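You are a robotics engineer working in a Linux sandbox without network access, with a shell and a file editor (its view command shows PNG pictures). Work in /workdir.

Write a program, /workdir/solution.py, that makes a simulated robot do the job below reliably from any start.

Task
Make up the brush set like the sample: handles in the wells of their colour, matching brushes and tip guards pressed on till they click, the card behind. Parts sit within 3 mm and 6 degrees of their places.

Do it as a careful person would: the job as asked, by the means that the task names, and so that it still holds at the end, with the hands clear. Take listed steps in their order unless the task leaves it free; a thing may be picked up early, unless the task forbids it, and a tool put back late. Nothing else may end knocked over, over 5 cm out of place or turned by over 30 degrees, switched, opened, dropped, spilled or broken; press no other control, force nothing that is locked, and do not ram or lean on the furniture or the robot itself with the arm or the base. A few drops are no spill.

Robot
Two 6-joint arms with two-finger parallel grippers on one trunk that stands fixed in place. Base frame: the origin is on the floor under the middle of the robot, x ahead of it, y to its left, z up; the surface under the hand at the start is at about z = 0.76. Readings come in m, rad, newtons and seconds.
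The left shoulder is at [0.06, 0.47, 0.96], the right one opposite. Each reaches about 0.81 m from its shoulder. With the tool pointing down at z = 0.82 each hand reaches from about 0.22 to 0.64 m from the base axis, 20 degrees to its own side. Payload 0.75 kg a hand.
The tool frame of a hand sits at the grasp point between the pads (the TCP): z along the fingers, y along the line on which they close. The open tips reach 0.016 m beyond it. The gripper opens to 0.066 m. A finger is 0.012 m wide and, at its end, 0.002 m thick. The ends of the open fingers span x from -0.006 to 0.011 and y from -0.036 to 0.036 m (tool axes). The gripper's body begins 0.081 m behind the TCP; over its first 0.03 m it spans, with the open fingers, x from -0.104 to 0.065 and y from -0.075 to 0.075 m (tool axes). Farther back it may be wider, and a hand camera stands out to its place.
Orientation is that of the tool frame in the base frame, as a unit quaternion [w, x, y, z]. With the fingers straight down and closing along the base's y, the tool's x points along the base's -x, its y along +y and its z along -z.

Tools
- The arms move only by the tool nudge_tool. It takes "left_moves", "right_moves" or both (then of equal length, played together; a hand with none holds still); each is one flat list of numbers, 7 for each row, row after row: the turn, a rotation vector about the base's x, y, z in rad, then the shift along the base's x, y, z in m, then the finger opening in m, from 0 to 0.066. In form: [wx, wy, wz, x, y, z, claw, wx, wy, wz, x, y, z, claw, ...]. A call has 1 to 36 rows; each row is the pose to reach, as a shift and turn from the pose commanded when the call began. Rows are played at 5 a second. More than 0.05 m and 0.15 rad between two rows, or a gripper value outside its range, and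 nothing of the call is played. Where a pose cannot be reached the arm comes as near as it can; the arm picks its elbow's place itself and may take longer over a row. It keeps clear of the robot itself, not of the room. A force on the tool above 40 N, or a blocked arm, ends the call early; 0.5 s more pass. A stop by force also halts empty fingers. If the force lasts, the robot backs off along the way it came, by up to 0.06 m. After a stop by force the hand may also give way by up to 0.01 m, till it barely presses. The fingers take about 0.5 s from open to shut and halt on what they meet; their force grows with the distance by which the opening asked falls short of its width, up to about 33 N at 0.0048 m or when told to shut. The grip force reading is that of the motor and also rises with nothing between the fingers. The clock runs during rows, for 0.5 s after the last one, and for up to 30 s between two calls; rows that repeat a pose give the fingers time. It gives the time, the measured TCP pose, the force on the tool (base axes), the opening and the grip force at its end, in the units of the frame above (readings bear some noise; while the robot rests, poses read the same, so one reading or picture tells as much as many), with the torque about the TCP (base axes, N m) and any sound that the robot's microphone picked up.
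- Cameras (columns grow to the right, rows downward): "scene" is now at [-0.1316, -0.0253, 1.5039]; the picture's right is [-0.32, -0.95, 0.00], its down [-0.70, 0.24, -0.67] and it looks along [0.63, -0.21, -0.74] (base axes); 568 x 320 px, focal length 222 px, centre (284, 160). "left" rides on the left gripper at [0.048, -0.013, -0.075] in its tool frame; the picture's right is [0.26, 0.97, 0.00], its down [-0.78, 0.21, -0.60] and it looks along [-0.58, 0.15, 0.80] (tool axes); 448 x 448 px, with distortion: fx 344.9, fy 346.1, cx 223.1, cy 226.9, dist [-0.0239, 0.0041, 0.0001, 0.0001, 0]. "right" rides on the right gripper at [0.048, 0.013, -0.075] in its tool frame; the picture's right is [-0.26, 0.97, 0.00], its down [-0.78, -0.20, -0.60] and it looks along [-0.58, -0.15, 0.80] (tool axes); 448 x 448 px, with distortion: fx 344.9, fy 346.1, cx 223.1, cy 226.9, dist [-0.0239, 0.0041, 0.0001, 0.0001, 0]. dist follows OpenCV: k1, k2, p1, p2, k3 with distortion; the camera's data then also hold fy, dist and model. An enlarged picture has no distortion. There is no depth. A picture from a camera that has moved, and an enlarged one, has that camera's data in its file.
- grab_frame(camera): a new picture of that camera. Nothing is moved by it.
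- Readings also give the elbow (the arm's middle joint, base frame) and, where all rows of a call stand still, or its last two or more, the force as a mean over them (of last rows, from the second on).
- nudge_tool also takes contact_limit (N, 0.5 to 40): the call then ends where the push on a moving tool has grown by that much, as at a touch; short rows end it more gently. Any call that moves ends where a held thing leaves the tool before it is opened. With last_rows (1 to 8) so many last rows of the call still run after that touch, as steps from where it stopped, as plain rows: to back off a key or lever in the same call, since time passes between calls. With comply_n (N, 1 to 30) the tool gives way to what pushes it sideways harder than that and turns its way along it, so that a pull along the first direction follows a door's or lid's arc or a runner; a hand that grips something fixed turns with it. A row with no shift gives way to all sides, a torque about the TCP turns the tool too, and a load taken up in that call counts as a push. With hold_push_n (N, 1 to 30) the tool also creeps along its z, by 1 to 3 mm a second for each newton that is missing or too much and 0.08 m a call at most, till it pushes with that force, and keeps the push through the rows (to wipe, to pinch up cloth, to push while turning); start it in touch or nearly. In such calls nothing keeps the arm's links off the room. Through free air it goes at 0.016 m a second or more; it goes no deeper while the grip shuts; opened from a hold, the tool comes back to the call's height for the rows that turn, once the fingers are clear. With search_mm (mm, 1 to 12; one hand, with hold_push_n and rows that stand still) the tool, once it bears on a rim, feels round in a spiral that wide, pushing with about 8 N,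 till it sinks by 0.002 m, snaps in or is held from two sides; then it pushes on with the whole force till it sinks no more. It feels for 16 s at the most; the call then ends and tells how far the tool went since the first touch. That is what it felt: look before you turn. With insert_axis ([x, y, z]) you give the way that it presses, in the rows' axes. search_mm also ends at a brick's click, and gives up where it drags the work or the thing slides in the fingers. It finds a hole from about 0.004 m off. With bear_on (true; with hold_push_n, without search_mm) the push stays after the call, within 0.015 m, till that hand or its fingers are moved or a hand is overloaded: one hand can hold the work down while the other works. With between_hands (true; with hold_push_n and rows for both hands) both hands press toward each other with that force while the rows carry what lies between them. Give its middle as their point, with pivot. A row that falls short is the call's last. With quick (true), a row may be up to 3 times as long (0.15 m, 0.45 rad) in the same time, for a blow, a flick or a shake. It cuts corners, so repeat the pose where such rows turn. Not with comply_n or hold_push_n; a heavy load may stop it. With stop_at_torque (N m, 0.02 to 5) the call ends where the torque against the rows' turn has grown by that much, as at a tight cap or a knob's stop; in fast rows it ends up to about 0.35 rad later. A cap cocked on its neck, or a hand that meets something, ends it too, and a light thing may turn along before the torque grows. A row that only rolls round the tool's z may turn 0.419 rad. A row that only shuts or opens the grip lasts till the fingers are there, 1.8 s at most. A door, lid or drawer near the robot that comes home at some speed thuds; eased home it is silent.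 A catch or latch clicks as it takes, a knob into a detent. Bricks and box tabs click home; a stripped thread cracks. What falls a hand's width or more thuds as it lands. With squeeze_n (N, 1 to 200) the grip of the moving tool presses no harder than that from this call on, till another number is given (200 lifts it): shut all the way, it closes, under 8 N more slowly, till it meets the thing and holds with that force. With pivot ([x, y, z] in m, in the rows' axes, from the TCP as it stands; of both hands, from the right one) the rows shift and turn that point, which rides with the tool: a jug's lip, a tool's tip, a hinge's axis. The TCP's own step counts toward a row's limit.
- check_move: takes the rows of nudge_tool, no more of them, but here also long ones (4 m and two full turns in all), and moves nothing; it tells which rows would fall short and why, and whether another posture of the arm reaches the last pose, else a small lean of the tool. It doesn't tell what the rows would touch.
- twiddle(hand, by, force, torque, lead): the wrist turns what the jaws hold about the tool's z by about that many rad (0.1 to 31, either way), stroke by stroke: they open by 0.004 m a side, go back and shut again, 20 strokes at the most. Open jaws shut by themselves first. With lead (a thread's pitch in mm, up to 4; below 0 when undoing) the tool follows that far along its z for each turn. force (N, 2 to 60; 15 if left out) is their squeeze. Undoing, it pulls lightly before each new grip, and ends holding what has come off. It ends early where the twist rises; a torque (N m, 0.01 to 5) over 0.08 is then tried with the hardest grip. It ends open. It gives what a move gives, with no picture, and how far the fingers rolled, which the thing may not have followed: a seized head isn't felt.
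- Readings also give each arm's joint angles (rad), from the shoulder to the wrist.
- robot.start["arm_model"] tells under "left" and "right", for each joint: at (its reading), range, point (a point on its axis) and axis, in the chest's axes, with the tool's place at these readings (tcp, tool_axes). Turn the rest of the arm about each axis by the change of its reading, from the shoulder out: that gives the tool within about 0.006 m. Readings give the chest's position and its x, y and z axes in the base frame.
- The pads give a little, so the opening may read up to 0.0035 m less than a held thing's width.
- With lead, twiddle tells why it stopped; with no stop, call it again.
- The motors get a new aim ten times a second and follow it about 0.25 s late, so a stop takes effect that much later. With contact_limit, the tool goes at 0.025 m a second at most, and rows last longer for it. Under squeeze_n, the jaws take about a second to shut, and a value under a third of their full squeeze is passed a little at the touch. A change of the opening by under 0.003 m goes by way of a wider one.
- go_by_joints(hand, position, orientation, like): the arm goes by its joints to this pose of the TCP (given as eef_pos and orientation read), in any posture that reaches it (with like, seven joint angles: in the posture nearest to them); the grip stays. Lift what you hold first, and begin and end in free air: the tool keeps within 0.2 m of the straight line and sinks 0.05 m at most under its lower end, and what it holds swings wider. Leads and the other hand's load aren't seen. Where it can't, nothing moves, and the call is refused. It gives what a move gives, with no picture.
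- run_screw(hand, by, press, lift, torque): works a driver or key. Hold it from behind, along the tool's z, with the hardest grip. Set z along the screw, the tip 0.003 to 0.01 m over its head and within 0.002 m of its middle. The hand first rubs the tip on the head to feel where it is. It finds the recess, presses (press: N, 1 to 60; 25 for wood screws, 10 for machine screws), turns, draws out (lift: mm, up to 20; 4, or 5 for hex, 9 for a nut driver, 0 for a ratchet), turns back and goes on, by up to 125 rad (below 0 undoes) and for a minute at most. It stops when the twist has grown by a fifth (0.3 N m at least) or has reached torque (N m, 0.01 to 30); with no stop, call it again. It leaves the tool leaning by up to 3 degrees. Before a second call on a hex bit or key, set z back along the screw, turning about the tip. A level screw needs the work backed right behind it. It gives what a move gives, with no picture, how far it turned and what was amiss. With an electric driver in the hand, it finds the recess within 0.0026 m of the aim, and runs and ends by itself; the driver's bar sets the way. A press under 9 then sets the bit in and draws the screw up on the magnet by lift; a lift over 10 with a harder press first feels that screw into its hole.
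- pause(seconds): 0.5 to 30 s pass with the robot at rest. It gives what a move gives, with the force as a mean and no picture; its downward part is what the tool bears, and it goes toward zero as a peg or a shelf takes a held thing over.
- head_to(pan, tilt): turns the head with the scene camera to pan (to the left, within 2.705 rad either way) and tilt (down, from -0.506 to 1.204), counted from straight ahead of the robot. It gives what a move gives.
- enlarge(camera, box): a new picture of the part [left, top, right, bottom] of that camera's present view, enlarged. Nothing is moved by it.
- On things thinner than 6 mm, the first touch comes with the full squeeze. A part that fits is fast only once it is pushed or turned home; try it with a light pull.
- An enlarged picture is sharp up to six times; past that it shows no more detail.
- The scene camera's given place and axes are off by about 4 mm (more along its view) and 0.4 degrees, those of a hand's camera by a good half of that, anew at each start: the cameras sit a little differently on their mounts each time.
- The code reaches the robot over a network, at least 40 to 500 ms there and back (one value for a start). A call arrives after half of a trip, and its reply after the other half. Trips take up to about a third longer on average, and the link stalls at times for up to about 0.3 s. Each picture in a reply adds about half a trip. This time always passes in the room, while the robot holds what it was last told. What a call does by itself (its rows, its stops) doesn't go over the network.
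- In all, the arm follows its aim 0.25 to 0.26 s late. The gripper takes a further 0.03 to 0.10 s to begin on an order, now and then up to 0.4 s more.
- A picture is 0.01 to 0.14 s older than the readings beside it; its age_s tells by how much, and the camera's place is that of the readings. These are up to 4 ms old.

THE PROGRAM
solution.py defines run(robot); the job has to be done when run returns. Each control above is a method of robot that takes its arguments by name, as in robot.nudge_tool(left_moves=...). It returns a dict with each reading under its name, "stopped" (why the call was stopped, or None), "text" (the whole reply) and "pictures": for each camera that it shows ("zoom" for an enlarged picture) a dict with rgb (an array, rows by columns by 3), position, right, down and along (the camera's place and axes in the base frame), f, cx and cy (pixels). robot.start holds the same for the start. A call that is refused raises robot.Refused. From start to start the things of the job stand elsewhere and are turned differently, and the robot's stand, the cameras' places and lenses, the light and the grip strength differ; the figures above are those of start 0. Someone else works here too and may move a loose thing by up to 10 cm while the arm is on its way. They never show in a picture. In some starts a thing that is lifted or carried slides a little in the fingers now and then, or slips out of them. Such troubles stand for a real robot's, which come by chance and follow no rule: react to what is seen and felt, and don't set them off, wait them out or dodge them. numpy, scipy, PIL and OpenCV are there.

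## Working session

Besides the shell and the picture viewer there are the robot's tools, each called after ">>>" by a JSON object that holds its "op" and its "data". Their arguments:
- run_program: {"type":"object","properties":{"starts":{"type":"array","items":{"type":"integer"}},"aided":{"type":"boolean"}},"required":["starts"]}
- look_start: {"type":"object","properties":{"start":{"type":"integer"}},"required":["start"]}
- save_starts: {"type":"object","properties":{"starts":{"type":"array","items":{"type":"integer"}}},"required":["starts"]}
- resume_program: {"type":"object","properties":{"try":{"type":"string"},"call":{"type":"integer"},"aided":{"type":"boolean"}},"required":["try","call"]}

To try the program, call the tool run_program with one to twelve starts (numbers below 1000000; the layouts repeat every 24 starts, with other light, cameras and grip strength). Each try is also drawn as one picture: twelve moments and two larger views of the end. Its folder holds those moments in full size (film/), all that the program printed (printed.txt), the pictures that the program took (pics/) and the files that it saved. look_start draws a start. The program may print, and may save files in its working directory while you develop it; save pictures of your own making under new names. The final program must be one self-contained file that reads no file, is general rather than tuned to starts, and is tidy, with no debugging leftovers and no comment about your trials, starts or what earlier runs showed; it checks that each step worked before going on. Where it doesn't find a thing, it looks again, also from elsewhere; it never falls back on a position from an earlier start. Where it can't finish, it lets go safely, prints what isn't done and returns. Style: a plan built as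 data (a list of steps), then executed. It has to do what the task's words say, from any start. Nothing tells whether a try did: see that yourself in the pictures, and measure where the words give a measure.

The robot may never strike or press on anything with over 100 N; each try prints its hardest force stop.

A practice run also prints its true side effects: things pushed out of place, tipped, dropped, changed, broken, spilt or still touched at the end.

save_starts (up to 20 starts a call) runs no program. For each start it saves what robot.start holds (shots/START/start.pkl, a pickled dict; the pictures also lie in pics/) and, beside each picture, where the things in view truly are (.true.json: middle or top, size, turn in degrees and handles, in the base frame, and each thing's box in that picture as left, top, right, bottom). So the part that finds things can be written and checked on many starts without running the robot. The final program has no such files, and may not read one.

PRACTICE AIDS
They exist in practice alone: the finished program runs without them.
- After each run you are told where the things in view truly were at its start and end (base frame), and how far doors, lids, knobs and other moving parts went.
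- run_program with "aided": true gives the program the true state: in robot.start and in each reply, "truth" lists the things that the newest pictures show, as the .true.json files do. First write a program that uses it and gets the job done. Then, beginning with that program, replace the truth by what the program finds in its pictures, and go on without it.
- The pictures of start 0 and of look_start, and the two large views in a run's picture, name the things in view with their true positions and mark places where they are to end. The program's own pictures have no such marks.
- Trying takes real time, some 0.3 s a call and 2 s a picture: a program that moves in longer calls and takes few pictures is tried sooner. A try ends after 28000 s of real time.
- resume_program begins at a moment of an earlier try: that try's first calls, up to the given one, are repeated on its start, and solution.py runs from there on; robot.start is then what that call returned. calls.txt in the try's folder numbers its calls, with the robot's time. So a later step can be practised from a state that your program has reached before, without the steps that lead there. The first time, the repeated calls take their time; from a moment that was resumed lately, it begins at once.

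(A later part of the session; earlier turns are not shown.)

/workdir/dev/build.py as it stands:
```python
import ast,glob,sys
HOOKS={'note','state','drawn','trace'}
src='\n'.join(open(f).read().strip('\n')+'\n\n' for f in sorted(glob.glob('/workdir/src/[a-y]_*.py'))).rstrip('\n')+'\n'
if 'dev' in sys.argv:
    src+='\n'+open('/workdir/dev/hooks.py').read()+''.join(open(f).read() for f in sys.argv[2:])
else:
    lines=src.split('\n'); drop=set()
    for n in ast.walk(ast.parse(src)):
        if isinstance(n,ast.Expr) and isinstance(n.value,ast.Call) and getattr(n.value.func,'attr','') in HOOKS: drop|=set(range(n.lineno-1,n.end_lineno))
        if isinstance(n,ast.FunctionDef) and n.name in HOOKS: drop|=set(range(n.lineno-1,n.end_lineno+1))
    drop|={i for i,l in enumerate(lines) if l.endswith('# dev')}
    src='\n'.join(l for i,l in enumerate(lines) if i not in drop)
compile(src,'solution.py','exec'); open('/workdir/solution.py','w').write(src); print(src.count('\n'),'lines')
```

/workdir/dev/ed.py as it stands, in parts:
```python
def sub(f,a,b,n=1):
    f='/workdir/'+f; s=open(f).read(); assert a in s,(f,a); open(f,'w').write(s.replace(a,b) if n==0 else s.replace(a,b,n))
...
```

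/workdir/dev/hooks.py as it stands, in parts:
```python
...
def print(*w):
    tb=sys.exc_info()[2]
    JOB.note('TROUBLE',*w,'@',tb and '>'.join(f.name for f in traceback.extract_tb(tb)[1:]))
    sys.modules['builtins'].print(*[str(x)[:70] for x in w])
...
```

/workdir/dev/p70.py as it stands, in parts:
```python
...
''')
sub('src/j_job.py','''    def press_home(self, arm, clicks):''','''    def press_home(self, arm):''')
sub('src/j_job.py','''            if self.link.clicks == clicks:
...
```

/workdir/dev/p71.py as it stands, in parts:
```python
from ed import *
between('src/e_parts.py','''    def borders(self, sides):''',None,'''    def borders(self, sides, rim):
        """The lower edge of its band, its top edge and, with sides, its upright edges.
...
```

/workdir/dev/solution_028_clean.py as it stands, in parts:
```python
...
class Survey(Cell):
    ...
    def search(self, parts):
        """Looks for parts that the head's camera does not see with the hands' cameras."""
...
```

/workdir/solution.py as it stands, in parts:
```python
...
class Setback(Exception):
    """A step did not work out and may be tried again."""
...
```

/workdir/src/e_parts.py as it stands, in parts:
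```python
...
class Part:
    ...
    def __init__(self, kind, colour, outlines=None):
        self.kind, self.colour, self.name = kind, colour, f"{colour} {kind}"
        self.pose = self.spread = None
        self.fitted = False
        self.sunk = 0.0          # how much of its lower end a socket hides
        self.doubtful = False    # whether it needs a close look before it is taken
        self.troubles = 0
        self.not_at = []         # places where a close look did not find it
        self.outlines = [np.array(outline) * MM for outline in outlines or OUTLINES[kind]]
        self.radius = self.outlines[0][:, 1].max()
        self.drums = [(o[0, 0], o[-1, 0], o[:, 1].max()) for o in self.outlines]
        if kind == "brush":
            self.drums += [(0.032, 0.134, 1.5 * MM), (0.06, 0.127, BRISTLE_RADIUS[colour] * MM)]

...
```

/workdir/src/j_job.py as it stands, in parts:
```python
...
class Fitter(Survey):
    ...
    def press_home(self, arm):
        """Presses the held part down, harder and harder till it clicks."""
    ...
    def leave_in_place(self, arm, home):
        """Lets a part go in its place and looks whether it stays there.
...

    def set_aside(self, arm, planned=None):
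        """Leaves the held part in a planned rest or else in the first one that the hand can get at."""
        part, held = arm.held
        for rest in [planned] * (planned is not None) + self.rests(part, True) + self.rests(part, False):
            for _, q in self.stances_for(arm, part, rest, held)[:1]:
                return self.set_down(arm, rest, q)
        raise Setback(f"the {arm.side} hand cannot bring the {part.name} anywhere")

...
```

```bash
cd /workdir && python3 dev/build.py && python3 dev/lint.py; awk 'length>118{print FNR": "length}' solution.py; grep -n "note\b\|trace\|drawn(\|\.state(\|# dev" solution.py; python3 -m pyflakes solution.py 2>/dev/null; head -12 solution.py; diff dev/solution_028_clean.py solution.py | head -150
```

```text
2439 lines
unused def run 2418
default never overridden __init__ outlines
1949:                rated.append((np.sqrt(np.trace(after)) / MM + 0.1 * cost + 0.03 * norm(q - watcher.target)
2012:            post = self.watch_post(arm, spread, shunned) if np.trace(spread) > (0.9 * MM) ** 2 else None
import copy
from collections import namedtuple
from contextlib import suppress
from itertools import product

import numpy as np
import cv2
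from scipy.optimize import least_squares
from scipy.spatial.transform import Rotation

MM = 0.001
DEG = np.pi / 180
351c351
<         self.clicks = 0
---
>         self.fast = None          # by the last such sound: whether a part has clicked home or come off again
360c360,361
<         self.clicks += any(f"heard: {sound}" in reply["text"] for sound in ("snap", "click"))
---
>         for sound in reply["text"].partition("heard:")[2].partition("\n")[0].split(","):
>             self.fast = {"snap": True, "click": True, "pop": False}.get(sound.strip(), self.fast)
831,832c832,836
<     def borders(self, sides):
<         """Its outline in a picture, or just its top, and the lower edge of its band."""
---
>     def borders(self, sides, rim):
>         """The lower edge of its band, its top edge and, with sides, its upright edges.
> 
>         By the light, its thin top face stands out from what is behind (rim) or does not.
>         """
837c841
<                      if norm(b - a) > 0.01 and (max if sides else min)(a[2], b[2]) > self.BAND]
---
>                      if norm(b - a) > 0.01 and (sides if a[2] != b[2] else rim and a[2] > self.BAND)]
839c843,844
<             lines.append([np.array([x, face, self.BAND]) for x in (self.LOW[0], self.HIGH[0])])
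---
>             lines += [np.array([(x, face, z) for x in (self.LOW[0], self.HIGH[0])])
>                       for z in ([self.BAND] if rim else [self.BAND, self.HIGH[2]])]
1710c1715
<                (35, 9, 65, 7), (35, 7.5, 90, 7), (35, 9, 115, 7)),
---
>                (35, 9, 65, 7), (35, 7.5, 90, 7), (35, 9, 115, 7), (12, 11, 90, 8), (70, 11, 90, 8)),
1718a1724
> LEFT_IN = {"handle": WELL_DEPTH - 5 * MM, "brush": 0.009, "guard": np.inf}      # so deep, it stands unheld
1995c2001
<     def press_home(self, arm, clicks):
---
>     def press_home(self, arm):
1999c2005
<             if self.link.clicks == clicks:
---
>             if not self.link.fast:
2020c2026
<         bias, spread, clicks = np.zeros(2), self.bring(arm, q), self.link.clicks
---
>         bias, spread, self.link.fast = np.zeros(2), self.bring(arm, q), None
2032c2038
<                     self.press_home(arm, clicks)
---
>                     self.press_home(arm)
2035,2038c2041,2042
<             if self.sunk(arm) > WELL_DEPTH - 5 * MM if part.kind == "handle" else self.link.clicks > clicks:
<                 return self.leave_fitted(arm)
<             if part.kind == "brush" and self.sunk(arm) > 9 * MM:
<                 return self.leave_for_new_grip(arm)
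---
>             if self.sunk(arm) > LEFT_IN[part.kind] or self.link.fast is not None:
>                 return self.leave_in_place(arm, part.kind == "handle" or self.link.fast)
2044,2045c2048,2052
<     def leave_fitted(self, arm):
<         """Lets a part go in its place and looks whether it stays there."""
---
>     def leave_in_place(self, arm, home):
>         """Lets a part go in its place and looks whether it stays there.
> 
>         One that is not home, or pops loose again, is later taken anew and pressed once more.
>         """
2047c2054
<         part.fitted, part.sunk = True, HIDDEN_WHEN_FITTED[part.kind]
---
>         part.fitted, part.sunk = bool(home), HIDDEN_WHEN_FITTED[part.kind]
2048a2056
>         part.fitted &= self.link.fast is not False
2053,2059d2060
<     def leave_for_new_grip(self, arm):
<         """Leaves a brush standing in its handle, where the fingers bear on that before it is home."""
<         part = arm.held[0]
<         part.sunk = HIDDEN_WHEN_FITTED[part.kind]
<         self.let_go(arm)
<         self.sight(arm, part, 0)
< 
2120,2121c2121,2123
<                 self.press_home(arm, self.link.clicks)
<                 return self.leave_fitted(arm)
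---
>                 self.link.fast = None
>                 self.press_home(arm)
>                 return self.leave_in_place(arm, True)
2122a2125
>             self.sight_held(arm)
2124d2126
<         self.sight_held(arm)
2190,2195c2192,2198
<         borders = self.card.borders(sides)
<         pose, _, share = max((fit_edges(pic, snap_to_edges(pic, poses, spread, borders), spread, borders, 1.5 * MM)
<                               for poses in choices), key=lambda fit: fit[2])
<         if share < least:
<             raise Setback("the card is not where it should be")
<         return pose
---
>         for borders in (self.card.borders(sides, rim) for rim in (True, False)):
>             begins = [snap_to_edges(pic, poses, spread, borders) for poses in choices]
>             pose, _, share = max((fit_edges(pic, begin, spread, borders, 1.5 * MM) for begin in begins),
>                                  key=lambda fit: fit[2])
>             if share >= least:
>                 return pose
>         raise Setback("the card is not where it should be")
```

```bash
cd /workdir && python3 - <<'EOF'
import glob,re,collections
C=collections.Counter()
for f in sorted(glob.glob('runs/0[23]*_start*/log.txt')):
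    L=open(f).read().split('\n'); snap=False; last=None; over=False
    for i,l in enumerate(L):
        if ' plan ' in l: snap=False; last=None; over=False
        if 'heard: snap' in l: snap=True
        if ' over e' in l: over=True
        m=re.search(r'press (\d+) e',l)
        if m: last=int(m[1])
        m=re.search(r'fitted \w+ (brush|guard)',l)
        if m:
            C[m[1],'first' if over else 'again',snap,last]+=1
            if not snap: print(f,l[:100],last)
for k in sorted(C,key=str): print(k,C[k])
EOF
```

```text
('brush', 'again', True, 5) 3
('brush', 'first', True, 13) 2
('brush', 'first', True, 5) 262
('brush', 'first', True, None) 44
('guard', 'first', True, 10) 1
('guard', 'first', True, 3) 193
('guard', 'first', True, None) 98
```

```bash
cd /workdir && cat > dev/p72.py <<'EOF'
from ed import *
sub('src/e_parts.py','''        self.fitted = False
        self.sunk = 0.0 ''','''        self.fitted = False
        self.went_home = False   # whether it was home when a hand last left it in its place
        self.sunk = 0.0 ''')
sub('src/j_job.py','''        part.fitted &= self.link.fast is not False
''','''        part.fitted = part.went_home = part.fitted and self.link.fast is not False
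''')
sub('src/j_job.py','''                self.link.fast = None
                self.press_home(arm)
                return self.leave_in_place(arm, True)
''','''                return self.press_again(arm)
''')
sub('src/j_job.py','''    def set_aside(self, arm, planned''','''    def press_again(self, arm):
        """Presses on a part that was taken in its place; it has to click, unless it has done so before."""
        part, self.link.fast = arm.held[0], None
        self.press_home(arm)
        self.leave_in_place(arm, self.link.fast or part.went_home)
        if not part.fitted:
            raise Setback(f"the {part.name} has not clicked home")

    def set_aside(self, arm, planned''')
EOF
cd dev && python3 p72.py; cd ..; python3 dev/build.py && python3 dev/lint.py; awk 'length>118{print FNR": "length}' solution.py; sed -n '/def leave_in_place/,/def set_aside/p' solution.py; cp solution.py dev/solution_033_clean.py
```

```text
2446 lines
unused def run 2425
default never overridden __init__ outlines
    def leave_in_place(self, arm, home):
        """Lets a part go in its place and looks whether it stays there.

        One that is not home, or pops loose again, is later taken anew and pressed once more.
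        """
        part = arm.held[0]
        part.fitted, part.sunk = bool(home), HIDDEN_WHEN_FITTED[part.kind]
        self.let_go(arm)
        part.fitted = part.went_home = part.fitted and self.link.fast is not False
        self.sight(arm, part, 0)
        if not self.near_seat(part, part.pose, 0.008):
            raise Setback(f"the {part.name} did not stay in its place")

    def press_again(self, arm):
        """Presses on a part that was taken in its place; it has to click, unless it has done so before."""
        part, self.link.fast = arm.held[0], None
        self.press_home(arm)
        self.leave_in_place(arm, self.link.fast or part.went_home)
        if not part.fitted:
            raise Setback(f"the {part.name} has not clicked home")

    def set_aside(self, arm, planned=None):
```

>>> {"op": "run_program", "data": {"starts": [205,209,178,179,180,182,183,184,186,187,188,189]}}

```text
start 205: the program ran to its end; ended at 860 s after 477 calls; force stops 0; side effects: none; picture: runs/033_start205/film.png
truly, at the start (base frame, m): empty brush stand middle [0.364, -0.129, 0.778], turned -91.0 degrees; red handle middle [0.502, 0.085, 0.809], turned -89.0 degrees; yellow handle middle [0.5, 0.193, 0.809], turned -89.0 degrees; green handle middle [0.504, 0.031, 0.809], turned -89.0 degrees; blue handle middle [0.501, 0.139, 0.809], turned -89.0 degrees; header card middle [0.485, -0.406, 0.826], turned -84.0 degrees; thin nylon brush middle [0.373, -0.392, 0.837], turned -84.0 degrees; slim nylon brush middle [0.385, -0.499, 0.837], turned -84.0 degrees; medium nylon brush middle [0.367, -0.338, 0.837], turned -84.0 degrees; thick nylon brush middle [0.303, -0.497, 0.777], turned 110.0 degrees; brush board middle [0.426, -0.413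, 0.772], turned -84.0 degrees; dotted arm cloth middle [0.61, -0.292, 0.766], its own corners [[0.547, -0.159, 0.763], [0.575, -0.431, 0.763], [0.58, -0.432, 0.769], [0.553, -0.161, 0.769]], 53% lying open; bristle hank middle [0.618, 0.385, 0.774], turned -90.0 degrees; paper band middle [0.618, 0.385, 0.774], turned -90.0 degrees; cup lid middle [0.745, 0.417, 0.884], turned -90.0 degrees; bristle hank middle [0.6, 0.322, 0.774], turned -20.0 degrees
truly, at the end (base frame, m): empty brush stand middle [0.364, -0.129, 0.778], turned -91.0 degrees; red handle middle [0.356, -0.057, 0.808], turned -101.0 degrees; yellow handle middle [0.354, -0.105, 0.808], turned -138.0 degrees; green handle middle [0.353, -0.153, 0.808], turned -41.0 degrees; blue handle middle [0.352, -0.201, 0.808], turned -111.0 degrees; header card middle [0.385, -0.13, 0.825], turned -92.0 degrees; thin nylon brush middle [0.356, -0.057, 0.901], turned -76.0 degrees; red tip guard middle [0.356, -0.057, 0.968], turned -21.0 degrees; slim nylon brush middle [0.354, -0.105, 0.901], turned 165.0 degrees; yellow tip guard middle [0.354, -0.105, 0.968], turned -62.0 degrees; medium nylon brush middle [0.353, -0.153, 0.901], turned -46.0 degrees; green tip guard middle [0.353, -0.153, 0.968], turned -168.0 degrees; thick nylon brush middle [0.352, -0.201, 0.901], turned -84.0 degrees; blue tip guard middle [0.352, -0.201, 0.968], turned -90.0 degrees; brush board middle [0.425, -0.413, 0.772], turned -84.0 degrees
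truly, parts that move: bench drawer slides from 0 (shut) to 250 (open) mm: 0 at the start, 0 to 0 on the way, 0 at the end; black feeder lever turns from 0 (shut) to 8 (open) degrees: -0 at the start, -0 to -0 on the way, -0 at the end; picker slide slides from 0 (shut) to 22 (open) mm: -0 at the start, -0 to -0 on the way, -0 at the end

start 209: the program ran to its end; ended at 891 s after 477 calls; force stops 0; side effects: none; picture: runs/033_start209/film.png
truly, at the start (base frame, m): empty brush stand middle [0.479, -0.146, 0.778], turned -93.0 degrees; red handle middle [0.468, 0.144, 0.809], turned -81.0 degrees; yellow handle middle [0.452, 0.251, 0.809], turned -81.0 degrees; green handle middle [0.467, 0.118, 0.809], turned -55.0 degrees; blue handle middle [0.46, 0.198, 0.809], turned -81.0 degrees; header card middle [0.491, -0.438, 0.826], turned -99.0 degrees; thin nylon brush middle [0.387, -0.394, 0.837], turned -99.0 degrees; red tip guard middle [0.382, 0.077, 0.777], turned -81.0 degrees; slim nylon brush middle [0.37, -0.501, 0.837], turned -99.0 degrees; yellow tip guard middle [0.352, 0.164, 0.777], turned -59.0 degrees; medium nylon brush middle [0.395, -0.34, 0.837], turned -99.0 degrees; green tip guard middle [0.358, 0.237, 0.777], turned -81.0 degrees; thick nylon brush middle [0.397, -0.53, 0.787], turned 167.0 degrees; blue tip guard middle [0.374, 0.13, 0.777], turned -81.0 degrees; handle board middle [0.42, 0.164, 0.77], turned -81.0 degrees; brush board middle [0.432, -0.428, 0.772], turned -99.0 degrees
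truly, at the end (base frame, m): empty brush stand middle [0.479, -0.146, 0.778], turned -93.0 degrees; red handle middle [0.473, -0.073, 0.808], turned -52.0 degrees; yellow handle middle [0.469, -0.121, 0.808], turned -86.0 degrees; green handle middle [0.467, -0.17, 0.808], turned -18.0 degrees; blue handle middle [0.464, -0.217, 0.808], turned -116.0 degrees; header card middle [0.499, -0.148, 0.826], turned -93.0 degrees; thin nylon brush middle [0.473, -0.073, 0.901], turned -89.0 degrees; red tip guard middle [0.473, -0.073, 0.968], turned -85.0 degrees; slim nylon brush middle [0.469, -0.121, 0.901], turned -141.0 degrees; yellow tip guard middle [0.469, -0.121, 0.968], turned -42.0 degrees; medium nylon brush middle [0.467, -0.17, 0.901], turned -82.0 degrees; green tip guard middle [0.467, -0.17, 0.968], turned -56.0 degrees; thick nylon brush middle [0.464, -0.217, 0.901], turned -107.0 degrees; blue tip guard middle [0.464, -0.217, 0.968], turned -114.0 degrees; brush board middle [0.431, -0.428, 0.772], turned -100.0 degrees
truly, parts that move: bench drawer slides from 0 (shut) to 250 (open) mm: 0 at the start, 0 to 0 on the way, 0 at the end; black feeder lever turns from 0 (shut) to 8 (open) degrees: -0 at the start, -0 to -0 on the way, -0 at the end; blue rod lock knob turns from 0 (shut) to 120 (open) degrees: -0 at the start, -0 to -0 on the way, -0 at the end; picker slide slides from 0 (shut) to 22 (open) mm: -0 at the start, -0 to -0 on the way, -0 at the end; white clamp lever turns from 0 (shut) to 60 (open) degrees: 0 at the start, 0 to 0 on the way, 0 at the end; taped feeder weight slides from 50 (shut) to 158 (open) mm: 49.4 at the start, 49.4 to 49.4 on the way, 49.4 at the end
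the green guard is not where it was

start 178: the program ran to its end; ended at 981 s after 458 calls; force stops 0; side effects: none; picture: runs/033_start178/film.png
truly, at the start (base frame, m): empty brush stand middle [0.431, -0.152, 0.778], turned 47.0 degrees; red handle middle [0.471, 0.095, 0.809], turned -101.0 degrees; yellow handle middle [0.492, 0.202, 0.809], turned -101.0 degrees; green handle middle [0.461, 0.042, 0.809], turned -101.0 degrees; blue handle middle [0.482, 0.148, 0.809], turned -101.0 degrees; header card middle [0.486, -0.408, 0.826], turned -83.0 degrees; thin nylon brush middle [0.374, -0.394, 0.837], turned -83.0 degrees; red tip guard middle [0.368, 0.06, 0.777], turned -101.0 degrees; slim nylon brush middle [0.386, -0.501, 0.837], turned -83.0 degrees; yellow tip guard middle [0.386, 0.148, 0.777], turned -159.0 degrees; medium nylon brush middle [0.368, -0.34, 0.837], turned -83.0 degrees; green tip guard middle [0.398, 0.219, 0.777], turned -101.0 degrees; thick nylon brush middle [0.38, -0.447, 0.837], turned -83.0 degrees; blue tip guard middle [0.378, 0.113, 0.777], turned -101.0 degrees; brush board middle [0.427, -0.415, 0.772], turned -83.0 degrees; handle board middle [0.432, 0.13, 0.77], turned -101.0 degrees
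truly, at the end (base frame, m): empty brush stand middle [0.431, -0.152, 0.778], turned 47.0 degrees; red handle middle [0.39, -0.212, 0.808], turned -154.0 degrees; yellow handle middle [0.424, -0.177, 0.808], turned -144.0 degrees; green handle middle [0.456, -0.141, 0.808], turned -133.0 degrees; blue handle middle [0.488, -0.106, 0.808], turned 145.0 degrees; header card middle [0.415, -0.137, 0.825], turned 47.0 degrees; thin nylon brush middle [0.39, -0.212, 0.901], turned -16.0 degrees; red tip guard middle [0.39, -0.212, 0.968], turned -124.0 degrees; slim nylon brush middle [0.424, -0.177, 0.901], turned -66.0 degrees; yellow tip guard middle [0.424, -0.177, 0.968], turned 111.0 degrees; medium nylon brush middle [0.456, -0.141, 0.901], turned -87.0 degrees; green tip guard middle [0.456, -0.141, 0.968], turned -154.0 degrees; thick nylon brush middle [0.488, -0.106, 0.901], turned -87.0 degrees; blue tip guard middle [0.488, -0.106, 0.968], turned -124.0 degrees; brush board middle [0.424, -0.416, 0.772], turned -83.0 degrees
truly, parts that move: bench drawer slides from 0 (shut) to 250 (open) mm: 0 at the start, 0 to 0 on the way, 0 at the end; black feeder lever turns from 0 (shut) to 8 (open) degrees: -0 at the start, -0 to -0 on the way, -0 at the end; blue rod lock knob turns from 0 (shut) to 120 (open) degrees: -0 at the start, -0 to -0 on the way, -0 at the end; picker slide slides from 0 (shut) to 22 (open) mm: -0 at the start, -0 to -0 on the way, -0 at the end

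start 179: the program ran to its end; ended at 947 s after 473 calls; force stops 0; side effects: none; picture: runs/033_start179/film.png
truly, at the start (base frame, m): empty brush stand middle [0.406, -0.126, 0.778], turned 105.0 degrees; red handle middle [0.49, 0.131, 0.809], turned -88.0 degrees; yellow handle middle [0.485, 0.239, 0.809], turned -88.0 degrees; green handle middle [0.492, 0.077, 0.809], turned -88.0 degrees; blue handle middle [0.487, 0.185, 0.809], turned -88.0 degrees; header card middle [0.47, -0.412, 0.826], turned -92.0 degrees; thin nylon brush middle [0.361, -0.381, 0.837], turned -92.0 degrees; red tip guard middle [0.397, 0.073, 0.777], turned -88.0 degrees; slim nylon brush middle [0.357, -0.488, 0.837], turned -92.0 degrees; yellow tip guard middle [0.393, 0.181, 0.777], turned -88.0 degrees; medium nylon brush middle [0.364, -0.327, 0.837], turned -92.0 degrees; green tip guard middle [0.39, 0.235, 0.777], turned -88.0 degrees; thick nylon brush middle [0.359, -0.435, 0.837], turned -92.0 degrees; blue tip guard middle [0.395, 0.127, 0.777], turned -88.0 degrees; brush board middle [0.41, -0.41, 0.772], turned -92.0 degrees; handle board middle [0.444, 0.156, 0.77], turned -88.0 degrees
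truly, at the end (base frame, m): empty brush stand middle [0.406, -0.126, 0.778], turned 105.0 degrees; red handle middle [0.435, -0.192, 0.808], turned -163.0 degrees; yellow handle middle [0.422, -0.146, 0.808], turned -73.0 degrees; green handle middle [0.411, -0.099, 0.808], turned 177.0 degrees; blue handle middle [0.398, -0.053, 0.808], turned -83.0 degrees; header card middle [0.385, -0.131, 0.825], turned 105.0 degrees; thin nylon brush middle [0.435, -0.192, 0.901], turned -57.0 degrees; red tip guard middle [0.435, -0.192, 0.968], turned -93.0 degrees; slim nylon brush middle [0.422, -0.146, 0.901], turned -46.0 degrees; yellow tip guard middle [0.422, -0.146, 0.968], turned -102.0 degrees; medium nylon brush middle [0.411, -0.099, 0.901], turned -117.0 degrees; green tip guard middle [0.411, -0.099, 0.968], turned -93.0 degrees; thick nylon brush middle [0.398, -0.053, 0.901], turned -159.0 degrees; blue tip guard middle [0.398, -0.053, 0.968], turned -143.0 degrees; brush board middle [0.413, -0.41, 0.772], turned -92.0 degrees
truly, parts that move: bench drawer slides from 0 (shut) to 250 (open) mm: 0 at the start, 0 to 0 on the way, 0 at the end; black feeder lever turns from 0 (shut) to 8 (open) degrees: -0 at the start, -0 to -0 on the way, -0 at the end; picker slide slides from 0 (shut) to 22 (open) mm: -0 at the start, -0 to -0 on the way, -0 at the end; taped feeder weight slides from 50 (shut) to 158 (open) mm: 49.4 at the start, 49.4 to 49.4 on the way, 49.4 at the end

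start 180: the program ran to its end; ended at 802 s after 413 calls; force stops 0; side effects: none; picture: runs/033_start180/film.png
truly, at the start (base frame, m): empty brush stand middle [0.362, -0.125, 0.778], turned 102.0 degrees; red handle middle [0.484, 0.131, 0.809], turned -94.0 degrees; yellow handle middle [0.491, 0.238, 0.809], turned -94.0 degrees; green handle middle [0.48, 0.077, 0.809], turned -94.0 degrees; blue handle middle [0.488, 0.185, 0.809], turned -94.0 degrees; header card middle [0.467, -0.404, 0.826], turned -93.0 degrees; thin nylon brush middle [0.359, -0.37, 0.837], turned -93.0 degrees; red tip guard middle [0.397, 0.093, 0.777], turned 52.0 degrees; slim nylon brush middle [0.352, -0.478, 0.837], turned -93.0 degrees; yellow tip guard middle [0.393, 0.191, 0.777], turned -94.0 degrees; medium nylon brush middle [0.362, -0.317, 0.837], turned -93.0 degrees; green tip guard middle [0.413, 0.244, 0.777], turned 50.0 degrees; thick nylon brush middle [0.356, -0.424, 0.837], turned -93.0 degrees; blue tip guard middle [0.389, 0.137, 0.777], turned -94.0 degrees; handle board middle [0.441, 0.161, 0.77], turned -94.0 degrees; half-bald tube brush middle [0.61, 0.015, 0.768], turned -90.0 degrees
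truly, at the end (base frame, m): empty brush stand middle [0.362, -0.125, 0.778], turned 102.0 degrees; red handle middle [0.388, -0.193, 0.808], turned -83.0 degrees; yellow handle middle [0.379, -0.145, 0.808], turned 179.0 degrees; green handle middle [0.368, -0.099, 0.808], turned -82.0 degrees; blue handle middle [0.358, -0.052, 0.808], turned -91.0 degrees; header card middle [0.342, -0.13, 0.825], turned 102.0 degrees; thin nylon brush middle [0.388, -0.193, 0.901], turned -121.0 degrees; red tip guard middle [0.388, -0.193, 0.968], turned 35.0 degrees; slim nylon brush middle [0.379, -0.145, 0.901], turned -139.0 degrees; yellow tip guard middle [0.379, -0.145, 0.968], turned -51.0 degrees; medium nylon brush middle [0.368, -0.099, 0.901], turned -121.0 degrees; green tip guard middle [0.368, -0.099, 0.968], turned 42.0 degrees; thick nylon brush middle [0.358, -0.052, 0.901], turned -151.0 degrees; blue tip guard middle [0.358, -0.052, 0.968], turned -82.0 degrees; brush board middle [0.405, -0.4, 0.772], turned -94.0 degrees
truly, parts that move: bench drawer slides from 0 (shut) to 250 (open) mm: 0 at the start, 0 to 0 on the way, 0 at the end; black feeder lever turns from 0 (shut) to 8 (open) degrees: -0 at the start, -0 to -0 on the way, -0 at the end; taped feeder weight slides from 50 (shut) to 158 (open) mm: 49.4 at the start, 49.4 to 49.4 on the way, 49.4 at the end

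start 182: the program ran to its end; ended at 1006 s after 457 calls; force stops 0; side effects: none; picture: runs/033_start182/film.png
truly, at the start (base frame, m): empty brush stand middle [0.37, -0.114, 0.778], turned 11.0 degrees; red handle middle [0.42, 0.068, 0.809], turned -97.0 degrees; yellow handle middle [0.434, 0.175, 0.809], turned -97.0 degrees; green handle middle [0.413, 0.015, 0.809], turned -97.0 degrees; blue handle middle [0.427, 0.122, 0.809], turned -97.0 degrees; header card middle [0.453, -0.491, 0.826], turned -89.0 degrees; thin nylon brush middle [0.343, -0.467, 0.837], turned -89.0 degrees; red tip guard middle [0.319, 0.027, 0.777], turned -97.0 degrees; slim nylon brush middle [0.345, -0.575, 0.837], turned -89.0 degrees; yellow tip guard middle [0.354, 0.151, 0.777], turned -158.0 degrees; medium nylon brush middle [0.341, -0.413, 0.837], turned -89.0 degrees; green tip guard middle [0.34, 0.188, 0.777], turned -97.0 degrees; thick nylon brush middle [0.344, -0.521, 0.837], turned -89.0 degrees; blue tip guard middle [0.346, 0.09, 0.777], turned 102.0 degrees; handle board middle [0.379, 0.101, 0.77], turned -97.0 degrees; brush board middle [0.393, -0.492, 0.772], turned -89.0 degrees
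truly, at the end (base frame, m): empty brush stand middle [0.37, -0.114, 0.778], turned 11.0 degrees; red handle middle [0.302, -0.139, 0.808], turned -56.0 degrees; yellow handle middle [0.349, -0.129, 0.808], turned -179.0 degrees; green handle middle [0.396, -0.12, 0.808], turned -107.0 degrees; blue handle middle [0.443, -0.112, 0.808], turned -148.0 degrees; header card middle [0.366, -0.093, 0.825], turned 11.0 degrees; thin nylon brush middle [0.302, -0.139, 0.901], turned -77.0 degrees; red tip guard middle [0.302, -0.139, 0.968], turned -108.0 degrees; slim nylon brush middle [0.349, -0.129, 0.901], turned -70.0 degrees; yellow tip guard middle [0.349, -0.129, 0.968], turned -138.0 degrees; medium nylon brush middle [0.396, -0.12, 0.901], turned -56.0 degrees; green tip guard middle [0.396, -0.12, 0.968], turned -96.0 degrees; thick nylon brush middle [0.443, -0.112, 0.901], turned -46.0 degrees; blue tip guard middle [0.443, -0.112, 0.968], turned 71.0 degrees; brush board middle [0.394, -0.492, 0.772], turned -89.0 degrees
truly, parts that move: bench drawer slides from 0 (shut) to 250 (open) mm: 0 at the start, 0 to 0 on the way, 0 at the end; black feeder lever turns from 0 (shut) to 8 (open) degrees: -0 at the start, -0 to -0 on the way, -0 at the end; picker slide slides from 0 (shut) to 22 (open) mm: -0 at the start, -0 to -0 on the way, -0 at the end; blue rod lock knob turns from 0 (shut) to 120 (open) degrees: -0 at the start, -0 to -0 on the way, -0 at the end

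start 183: the program ran to its end; ended at 810 s after 445 calls; force stops 0; side effects: none; picture: runs/033_start183/film.png
truly, at the start (base frame, m): empty brush stand middle [0.378, -0.151, 0.778], turned 133.0 degrees; red handle middle [0.421, 0.058, 0.809], turned -95.0 degrees; yellow handle middle [0.43, 0.165, 0.809], turned -95.0 degrees; green handle middle [0.416, 0.004, 0.809], turned -95.0 degrees; blue handle middle [0.426, 0.112, 0.809], turned -95.0 degrees; header card middle [0.438, -0.453, 0.826], turned -76.0 degrees; thin nylon brush middle [0.325, -0.454, 0.837], turned -76.0 degrees; slim nylon brush middle [0.351, -0.559, 0.837], turned -76.0 degrees; medium nylon brush middle [0.311, -0.402, 0.837], turned -76.0 degrees; thick nylon brush middle [0.338, -0.506, 0.837], turned -76.0 degrees; brush board middle [0.38, -0.468, 0.772], turned -76.0 degrees; bristle hank middle [0.568, 0.335, 0.774], turned -90.0 degrees; paper band middle [0.568, 0.335, 0.774], turned -90.0 degrees; cup lid middle [0.695, 0.367, 0.884], turned -90.0 degrees; bristle hank middle [0.55, 0.272, 0.774], turned -20.0 degrees; paper band middle [0.55, 0.272, 0.774], turned -20.0 degrees
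truly, at the end (base frame, m): empty brush stand middle [0.378, -0.151, 0.778], turned 133.0 degrees; red handle middle [0.435, -0.197, 0.808], turned -81.0 degrees; yellow handle middle [0.403, -0.161, 0.808], turned -41.0 degrees; green handle middle [0.37, -0.127, 0.808], turned -102.0 degrees; blue handle middle [0.338, -0.091, 0.808], turned -81.0 degrees; header card middle [0.363, -0.166, 0.825], turned 133.0 degrees; thin nylon brush middle [0.435, -0.197, 0.901], turned -82.0 degrees; red tip guard middle [0.435, -0.197, 0.968], turned -122.0 degrees; slim nylon brush middle [0.403, -0.161, 0.901], turned -131.0 degrees; yellow tip guard middle [0.403, -0.161, 0.968], turned 71.0 degrees; medium nylon brush middle [0.37, -0.127, 0.901], turned -98.0 degrees; green tip guard middle [0.37, -0.127, 0.968], turned -113.0 degrees; thick nylon brush middle [0.338, -0.091, 0.901], turned -102.0 degrees; blue tip guard middle [0.338, -0.091, 0.968], turned -112.0 degrees; brush board middle [0.377, -0.468, 0.772], turned -76.0 degrees
truly, parts that move: blue rod lock knob turns from 0 (shut) to 120 (open) degrees: -0 at the start, -0 to -0 on the way, -0 at the end; bench drawer slides from 0 (shut) to 250 (open) mm: 0 at the start, 0 to 0 on the way, 0 at the end; black feeder lever turns from 0 (shut) to 8 (open) degrees: -0 at the start, -0 to -0 on the way, -0 at the end; green start button slides from 0 (shut) to 3 (open) mm: -0 at the start, -0 to -0 on the way, -0 at the end; white clamp lever turns from 0 (shut) to 60 (open) degrees: 0 at the start, 0 to 0 on the way, 0 at the end; twister power switch turns from -11 (shut) to 11 (open) degrees: 11 at the start, 11 to 11 on the way, 11 at the end; taped feeder weight slides from 50 (shut) to 158 (open)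 mm: 49.4 at the start, 49.4 to 49.4 on the way, 49.4 at the end

start 184: the program ran to its end; ended at 824 s after 458 calls; force stops 0; side effects: none; picture: runs/033_start184/film.png
truly, at the start (base frame, m): empty brush stand middle [0.43, -0.137, 0.778], turned -119.0 degrees; red handle middle [0.472, 0.133, 0.809], turned -86.0 degrees; yellow handle middle [0.465, 0.241, 0.809], turned -86.0 degrees; green handle middle [0.476, 0.079, 0.809], turned -86.0 degrees; blue handle middle [0.469, 0.187, 0.809], turned -86.0 degrees; header card middle [0.476, -0.415, 0.826], turned -95.0 degrees; thin nylon brush middle [0.369, -0.378, 0.837], turned -95.0 degrees; red tip guard middle [0.381, 0.073, 0.777], turned -86.0 degrees; slim nylon brush middle [0.359, -0.485, 0.837], turned -95.0 degrees; yellow tip guard middle [0.374, 0.181, 0.777], turned -86.0 degrees; medium nylon brush middle [0.374, -0.324, 0.837], turned -95.0 degrees; green tip guard middle [0.37, 0.235, 0.777], turned -86.0 degrees; thick nylon brush middle [0.364, -0.431, 0.837], turned -95.0 degrees; blue tip guard middle [0.393, 0.137, 0.777], turned 140.0 degrees; brush board middle [0.417, -0.409, 0.772], turned -95.0 degrees; dotted arm cloth middle [0.61, -0.292, 0.766], its own corners [[0.547, -0.159, 0.763], [0.575, -0.431, 0.763], [0.58, -0.432, 0.769], [0.553, -0.161, 0.769]], 53% lying open
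truly, at the end (base frame, m): empty brush stand middle [0.43, -0.137, 0.778], turned -119.0 degrees; red handle middle [0.456, -0.068, 0.808], turned -54.0 degrees; yellow handle middle [0.432, -0.11, 0.808], turned -55.0 degrees; green handle middle [0.409, -0.152, 0.808], turned -133.0 degrees; blue handle middle [0.387, -0.194, 0.808], turned -136.0 degrees; header card middle [0.449, -0.147, 0.825], turned -119.0 degrees; thin nylon brush middle [0.456, -0.068, 0.901], turned -63.0 degrees; red tip guard middle [0.456, -0.068, 0.968], turned -106.0 degrees; slim nylon brush middle [0.432, -0.11, 0.901], turned -93.0 degrees; yellow tip guard middle [0.432, -0.11, 0.968], turned -64.0 degrees; medium nylon brush middle [0.409, -0.152, 0.901], turned -89.0 degrees; green tip guard middle [0.409, -0.152, 0.968], turned -94.0 degrees; thick nylon brush middle [0.387, -0.194, 0.901], turned -34.0 degrees; blue tip guard middle [0.387, -0.194, 0.968], turned 102.0 degrees; brush board middle [0.415, -0.406, 0.772], turned -96.0 degrees
truly, parts that move: bench drawer slides from 0 (shut) to 250 (open) mm: 0 at the start, 0 to 0 on the way, 0 at the end; black feeder lever turns from 0 (shut) to 8 (open) degrees: -0 at the start, -0 to -0 on the way, -0 at the end; blue rod lock knob turns from 0 (shut) to 120 (open) degrees: -0 at the start, -0 to -0 on the way, -0 at the end; picker slide slides from 0 (shut) to 22 (open) mm: -0 at the start, -0 to -0 on the way, -0 at the end; taped feeder weight slides from 50 (shut) to 158 (open) mm: 49.4 at the start, 49.4 to 49.4 on the way, 49.4 at the end

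start 186: the program ran to its end; ended at 999 s after 483 calls; force stops 0; side effects: none; picture: runs/033_start186/film.png
truly, at the start (base frame, m): empty brush stand middle [0.415, -0.109, 0.778], turned -86.0 degrees; red handle middle [0.42, 0.114, 0.809], turned -86.0 degrees; yellow handle middle [0.412, 0.221, 0.809], turned -86.0 degrees; green handle middle [0.424, 0.06, 0.809], turned -86.0 degrees; blue handle middle [0.416, 0.168, 0.809], turned -86.0 degrees; header card middle [0.445, -0.377, 0.826], turned -89.0 degrees; thin nylon brush middle [0.334, -0.353, 0.837], turned -89.0 degrees; red tip guard middle [0.343, 0.04, 0.777], turned -99.0 degrees; slim nylon brush middle [0.336, -0.46, 0.837], turned -89.0 degrees; yellow tip guard middle [0.338, 0.158, 0.777], turned 90.0 degrees; medium nylon brush middle [0.333, -0.299, 0.837], turned -89.0 degrees; green tip guard middle [0.317, 0.214, 0.777], turned -86.0 degrees; thick nylon brush middle [0.335, -0.406, 0.837], turned -89.0 degrees; blue tip guard middle [0.325, 0.107, 0.777], turned -86.0 degrees; brush board middle [0.385, -0.379, 0.772], turned -89.0 degrees; handle board middle [0.373, 0.137, 0.77], turned -86.0 degrees
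truly, at the end (base frame, m): empty brush stand middle [0.415, -0.109, 0.778], turned -86.0 degrees; red handle middle [0.399, -0.038, 0.808], turned -92.0 degrees; yellow handle middle [0.402, -0.085, 0.808], turned -100.0 degrees; green handle middle [0.406, -0.134, 0.808], turned -73.0 degrees; blue handle middle [0.409, -0.181, 0.808], turned -92.0 degrees; header card middle [0.435, -0.108, 0.825], turned -86.0 degrees; thin nylon brush middle [0.399, -0.038, 0.901], turned -34.0 degrees; red tip guard middle [0.399, -0.038, 0.968], turned -124.0 degrees; slim nylon brush middle [0.402, -0.085, 0.901], turned -144.0 degrees; yellow tip guard middle [0.402, -0.085, 0.968], turned 114.0 degrees; medium nylon brush middle [0.406, -0.134, 0.901], turned -13.0 degrees; green tip guard middle [0.406, -0.134, 0.968], turned 87.0 degrees; thick nylon brush middle [0.409, -0.181, 0.901], turned -14.0 degrees; blue tip guard middle [0.409, -0.181, 0.968], turned -110.0 degrees; brush board middle [0.381, -0.378, 0.772], turned -90.0 degrees
truly, parts that move: bench drawer slides from 0 (shut) to 250 (open) mm: 0 at the start, 0 to 0 on the way, 0 at the end; black feeder lever turns from 0 (shut) to 8 (open) degrees: -0 at the start, -0 to -0 on the way, -0 at the end; blue rod lock knob turns from 0 (shut) to 120 (open) degrees: -0 at the start, -0 to -0 on the way, -0 at the end; hook spindle turns from 0 (shut) to 360 (open) degrees: 0 at the start, 0 to 0 on the way, 0 at the end; white clamp lever turns from 0 (shut) to 60 (open) degrees: 0 at the start, 0 to 0 on the way, 0 at the end; taped feeder weight slides from 50 (shut) to 158 (open) mm: 49.4 at the start, 49.4 to 49.4 on the way, 49.4 at the end; picker slide slides from 0 (shut) to 22 (open) mm: -0 at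 the start, -0 to -0 on the way, -0 at the end

start 187: the program ran to its end; ended at 739 s after 419 calls; force stops 0; side effects: none; picture: runs/033_start187/film.png
truly, at the start (base frame, m): empty brush stand middle [0.385, -0.098, 0.778], turned -15.0 degrees; red handle middle [0.401, 0.129, 0.809], turned -89.0 degrees; yellow handle middle [0.398, 0.237, 0.809], turned -89.0 degrees; green handle middle [0.403, 0.075, 0.809], turned -89.0 degrees; blue handle middle [0.4, 0.183, 0.809], turned -89.0 degrees; header card middle [0.429, -0.377, 0.826], turned -85.0 degrees; thin nylon brush middle [0.317, -0.36, 0.837], turned -85.0 degrees; red tip guard middle [0.325, 0.064, 0.777], turned 125.0 degrees; slim nylon brush middle [0.327, -0.467, 0.837], turned -85.0 degrees; yellow tip guard middle [0.305, 0.18, 0.777], turned -89.0 degrees; medium nylon brush middle [0.313, -0.306, 0.837], turned -85.0 degrees; green tip guard middle [0.314, 0.223, 0.777], turned -84.0 degrees; thick nylon brush middle [0.322, -0.414, 0.837], turned -85.0 degrees; blue tip guard middle [0.306, 0.126, 0.777], turned -89.0 degrees; brush board middle [0.37, -0.382, 0.772], turned -85.0 degrees; dotted arm cloth middle [0.56, -0.242, 0.766], its own corners [[0.497, -0.109, 0.763], [0.525, -0.381, 0.763], [0.53, -0.382, 0.769], [0.503, -0.111, 0.769]], 53% lying open
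truly, at the end (base frame, m): empty brush stand middle [0.385, -0.098, 0.778], turned -15.0 degrees; red handle middle [0.312, -0.089, 0.808], turned -93.0 degrees; yellow handle middle [0.358, -0.102, 0.808], turned -43.0 degrees; green handle middle [0.405, -0.114, 0.808], turned -73.0 degrees; blue handle middle [0.452, -0.126, 0.808], turned 177.0 degrees; header card middle [0.39, -0.077, 0.825], turned -15.0 degrees; thin nylon brush middle [0.312, -0.089, 0.901], turned -140.0 degrees; red tip guard middle [0.312, -0.089, 0.968], turned 120.0 degrees; slim nylon brush middle [0.358, -0.102, 0.901], turned -79.0 degrees; yellow tip guard middle [0.358, -0.102, 0.968], turned -103.0 degrees; medium nylon brush middle [0.405, -0.114, 0.901], turned -101.0 degrees; green tip guard middle [0.405, -0.114, 0.968], turned -90.0 degrees; thick nylon brush middle [0.452, -0.126, 0.901], turned -90.0 degrees; blue tip guard middle [0.452, -0.126, 0.968], turned -155.0 degrees; brush board middle [0.366, -0.381, 0.772], turned -85.0 degrees
truly, parts that move: bench drawer slides from 0 (shut) to 250 (open) mm: 0 at the start, 0 to 0 on the way, 0 at the end; black feeder lever turns from 0 (shut) to 8 (open) degrees: -0 at the start, -0 to -0 on the way, -0 at the end; blue rod lock knob turns from 0 (shut) to 120 (open) degrees: -0 at the start, -0 to -0 on the way, -0 at the end; taped feeder weight slides from 50 (shut) to 158 (open) mm: 49.4 at the start, 49.4 to 49.4 on the way, 49.4 at the end; white clamp lever turns from 0 (shut) to 60 (open) degrees: 0 at the start, 0 to 0 on the way, 0 at the end; clamp jaw slides from 0 (shut) to 8 (open) mm: 0 at the start, 0 to 0 on the way, 0 at the end

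start 188: the program ran to its end; ended at 793 s after 426 calls; force stops 0; side effects: none; picture: runs/033_start188/film.png
truly, at the start (base frame, m): empty brush stand middle [0.394, -0.132, 0.778], turned -108.0 degrees; red handle middle [0.463, 0.123, 0.809], turned -92.0 degrees; yellow handle middle [0.467, 0.231, 0.809], turned -92.0 degrees; green handle middle [0.461, 0.069, 0.809], turned -92.0 degrees; blue handle middle [0.465, 0.177, 0.809], turned -92.0 degrees; header card middle [0.469, -0.421, 0.826], turned -88.0 degrees; thin nylon brush middle [0.358, -0.397, 0.837], turned -88.0 degrees; red tip guard middle [0.366, 0.073, 0.777], turned -92.0 degrees; slim nylon brush middle [0.361, -0.505, 0.837], turned -88.0 degrees; yellow tip guard middle [0.382, 0.17, 0.777], turned -141.0 degrees; medium nylon brush middle [0.357, -0.343, 0.837], turned -88.0 degrees; green tip guard middle [0.382, 0.234, 0.777], turned -62.0 degrees; thick nylon brush middle [0.36, -0.451, 0.837], turned -88.0 degrees; blue tip guard middle [0.368, 0.127, 0.777], turned -92.0 degrees; brush board middle [0.409, -0.422, 0.772], turned -88.0 degrees; handle board middle [0.419, 0.152, 0.77], turned -92.0 degrees
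truly, at the end (base frame, m): empty brush stand middle [0.394, -0.132, 0.778], turned -108.0 degrees; red handle middle [0.405, -0.061, 0.808], turned -71.0 degrees; yellow handle middle [0.391, -0.106, 0.808], turned -121.0 degrees; green handle middle [0.376, -0.152, 0.808], turned -142.0 degrees; blue handle middle [0.361, -0.197, 0.808], turned -132.0 degrees; header card middle [0.414, -0.139, 0.825], turned -108.0 degrees; thin nylon brush middle [0.405, -0.061, 0.901], turned -67.0 degrees; red tip guard middle [0.405, -0.061, 0.968], turned -91.0 degrees; slim nylon brush middle [0.391, -0.106, 0.901], turned -77.0 degrees; yellow tip guard middle [0.391, -0.106, 0.968], turned -149.0 degrees; medium nylon brush middle [0.376, -0.152, 0.901], turned -69.0 degrees; green tip guard middle [0.376, -0.152, 0.968], turned -70.0 degrees; thick nylon brush middle [0.361, -0.197, 0.901], turned -17.0 degrees; blue tip guard middle [0.361, -0.197, 0.968], turned -111.0 degrees; brush board middle [0.41, -0.422, 0.772], turned -88.0 degrees
truly, parts that move: bench drawer slides from 0 (shut) to 250 (open) mm: 0 at the start, 0 to 0 on the way, 0 at the end; black feeder lever turns from 0 (shut) to 8 (open) degrees: -0 at the start, -0 to -0 on the way, -0 at the end; blue rod lock knob turns from 0 (shut) to 120 (open) degrees: -0 at the start, -0 to -0 on the way, -0 at the end

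start 189: the program ran to its end; ended at 801 s after 457 calls; force stops 0; side effects: none; picture: runs/033_start189/film.png
truly, at the start (base frame, m): empty brush stand middle [0.406, -0.187, 0.778], turned -99.0 degrees; red handle middle [0.41, 0.046, 0.809], turned -100.0 degrees; yellow handle middle [0.43, 0.153, 0.809], turned -100.0 degrees; green handle middle [0.401, -0.007, 0.809], turned -100.0 degrees; blue handle middle [0.42, 0.099, 0.809], turned -100.0 degrees; header card middle [0.441, -0.48, 0.826], turned -103.0 degrees; thin nylon brush middle [0.34, -0.428, 0.837], turned -103.0 degrees; red tip guard middle [0.326, 0.027, 0.777], turned -168.0 degrees; slim nylon brush middle [0.316, -0.533, 0.837], turned -103.0 degrees; yellow tip guard middle [0.327, 0.116, 0.777], turned -100.0 degrees; medium nylon brush middle [0.353, -0.376, 0.837], turned -103.0 degrees; green tip guard middle [0.336, 0.17, 0.777], turned -100.0 degrees; thick nylon brush middle [0.328, -0.481, 0.837], turned -103.0 degrees; blue tip guard middle [0.317, 0.063, 0.777], turned -100.0 degrees; handle board middle [0.371, 0.081, 0.77], turned -100.0 degrees; brush board middle [0.383, -0.466, 0.772], turned -103.0 degrees
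truly, at the end (base frame, m): empty brush stand middle [0.406, -0.187, 0.778], turned -99.0 degrees; red handle middle [0.407, -0.114, 0.808], turned -99.0 degrees; yellow handle middle [0.398, -0.161, 0.808], turned -109.0 degrees; green handle middle [0.391, -0.209, 0.808], turned -108.0 degrees; blue handle middle [0.383, -0.256, 0.808], turned -49.0 degrees; header card middle [0.427, -0.191, 0.825], turned -99.0 degrees; thin nylon brush middle [0.407, -0.114, 0.901], turned -59.0 degrees; red tip guard middle [0.407, -0.114, 0.968], turned 167.0 degrees; slim nylon brush middle [0.398, -0.161, 0.901], turned -52.0 degrees; yellow tip guard middle [0.398, -0.161, 0.968], turned -109.0 degrees; medium nylon brush middle [0.391, -0.209, 0.901], turned -71.0 degrees; green tip guard middle [0.391, -0.209, 0.968], turned -87.0 degrees; thick nylon brush middle [0.383, -0.256, 0.901], turned -42.0 degrees; blue tip guard middle [0.383, -0.256, 0.968], turned -109.0 degrees; brush board middle [0.384, -0.465, 0.772], turned -103.0 degrees
truly, parts that move: bench drawer slides from 0 (shut) to 250 (open) mm: 0 at the start, 0 to 0 on the way, 0 at the end; black feeder lever turns from 0 (shut) to 8 (open) degrees: -0 at the start, -0 to -0 on the way, -0 at the end; blue rod lock knob turns from 0 (shut) to 120 (open) degrees: -0 at the start, -0 to -0 on the way, -0 at the end; taped feeder weight slides from 50 (shut) to 158 (open) mm: 49.4 at the start, 49.4 to 49.4 on the way, 49.4 at the end
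```

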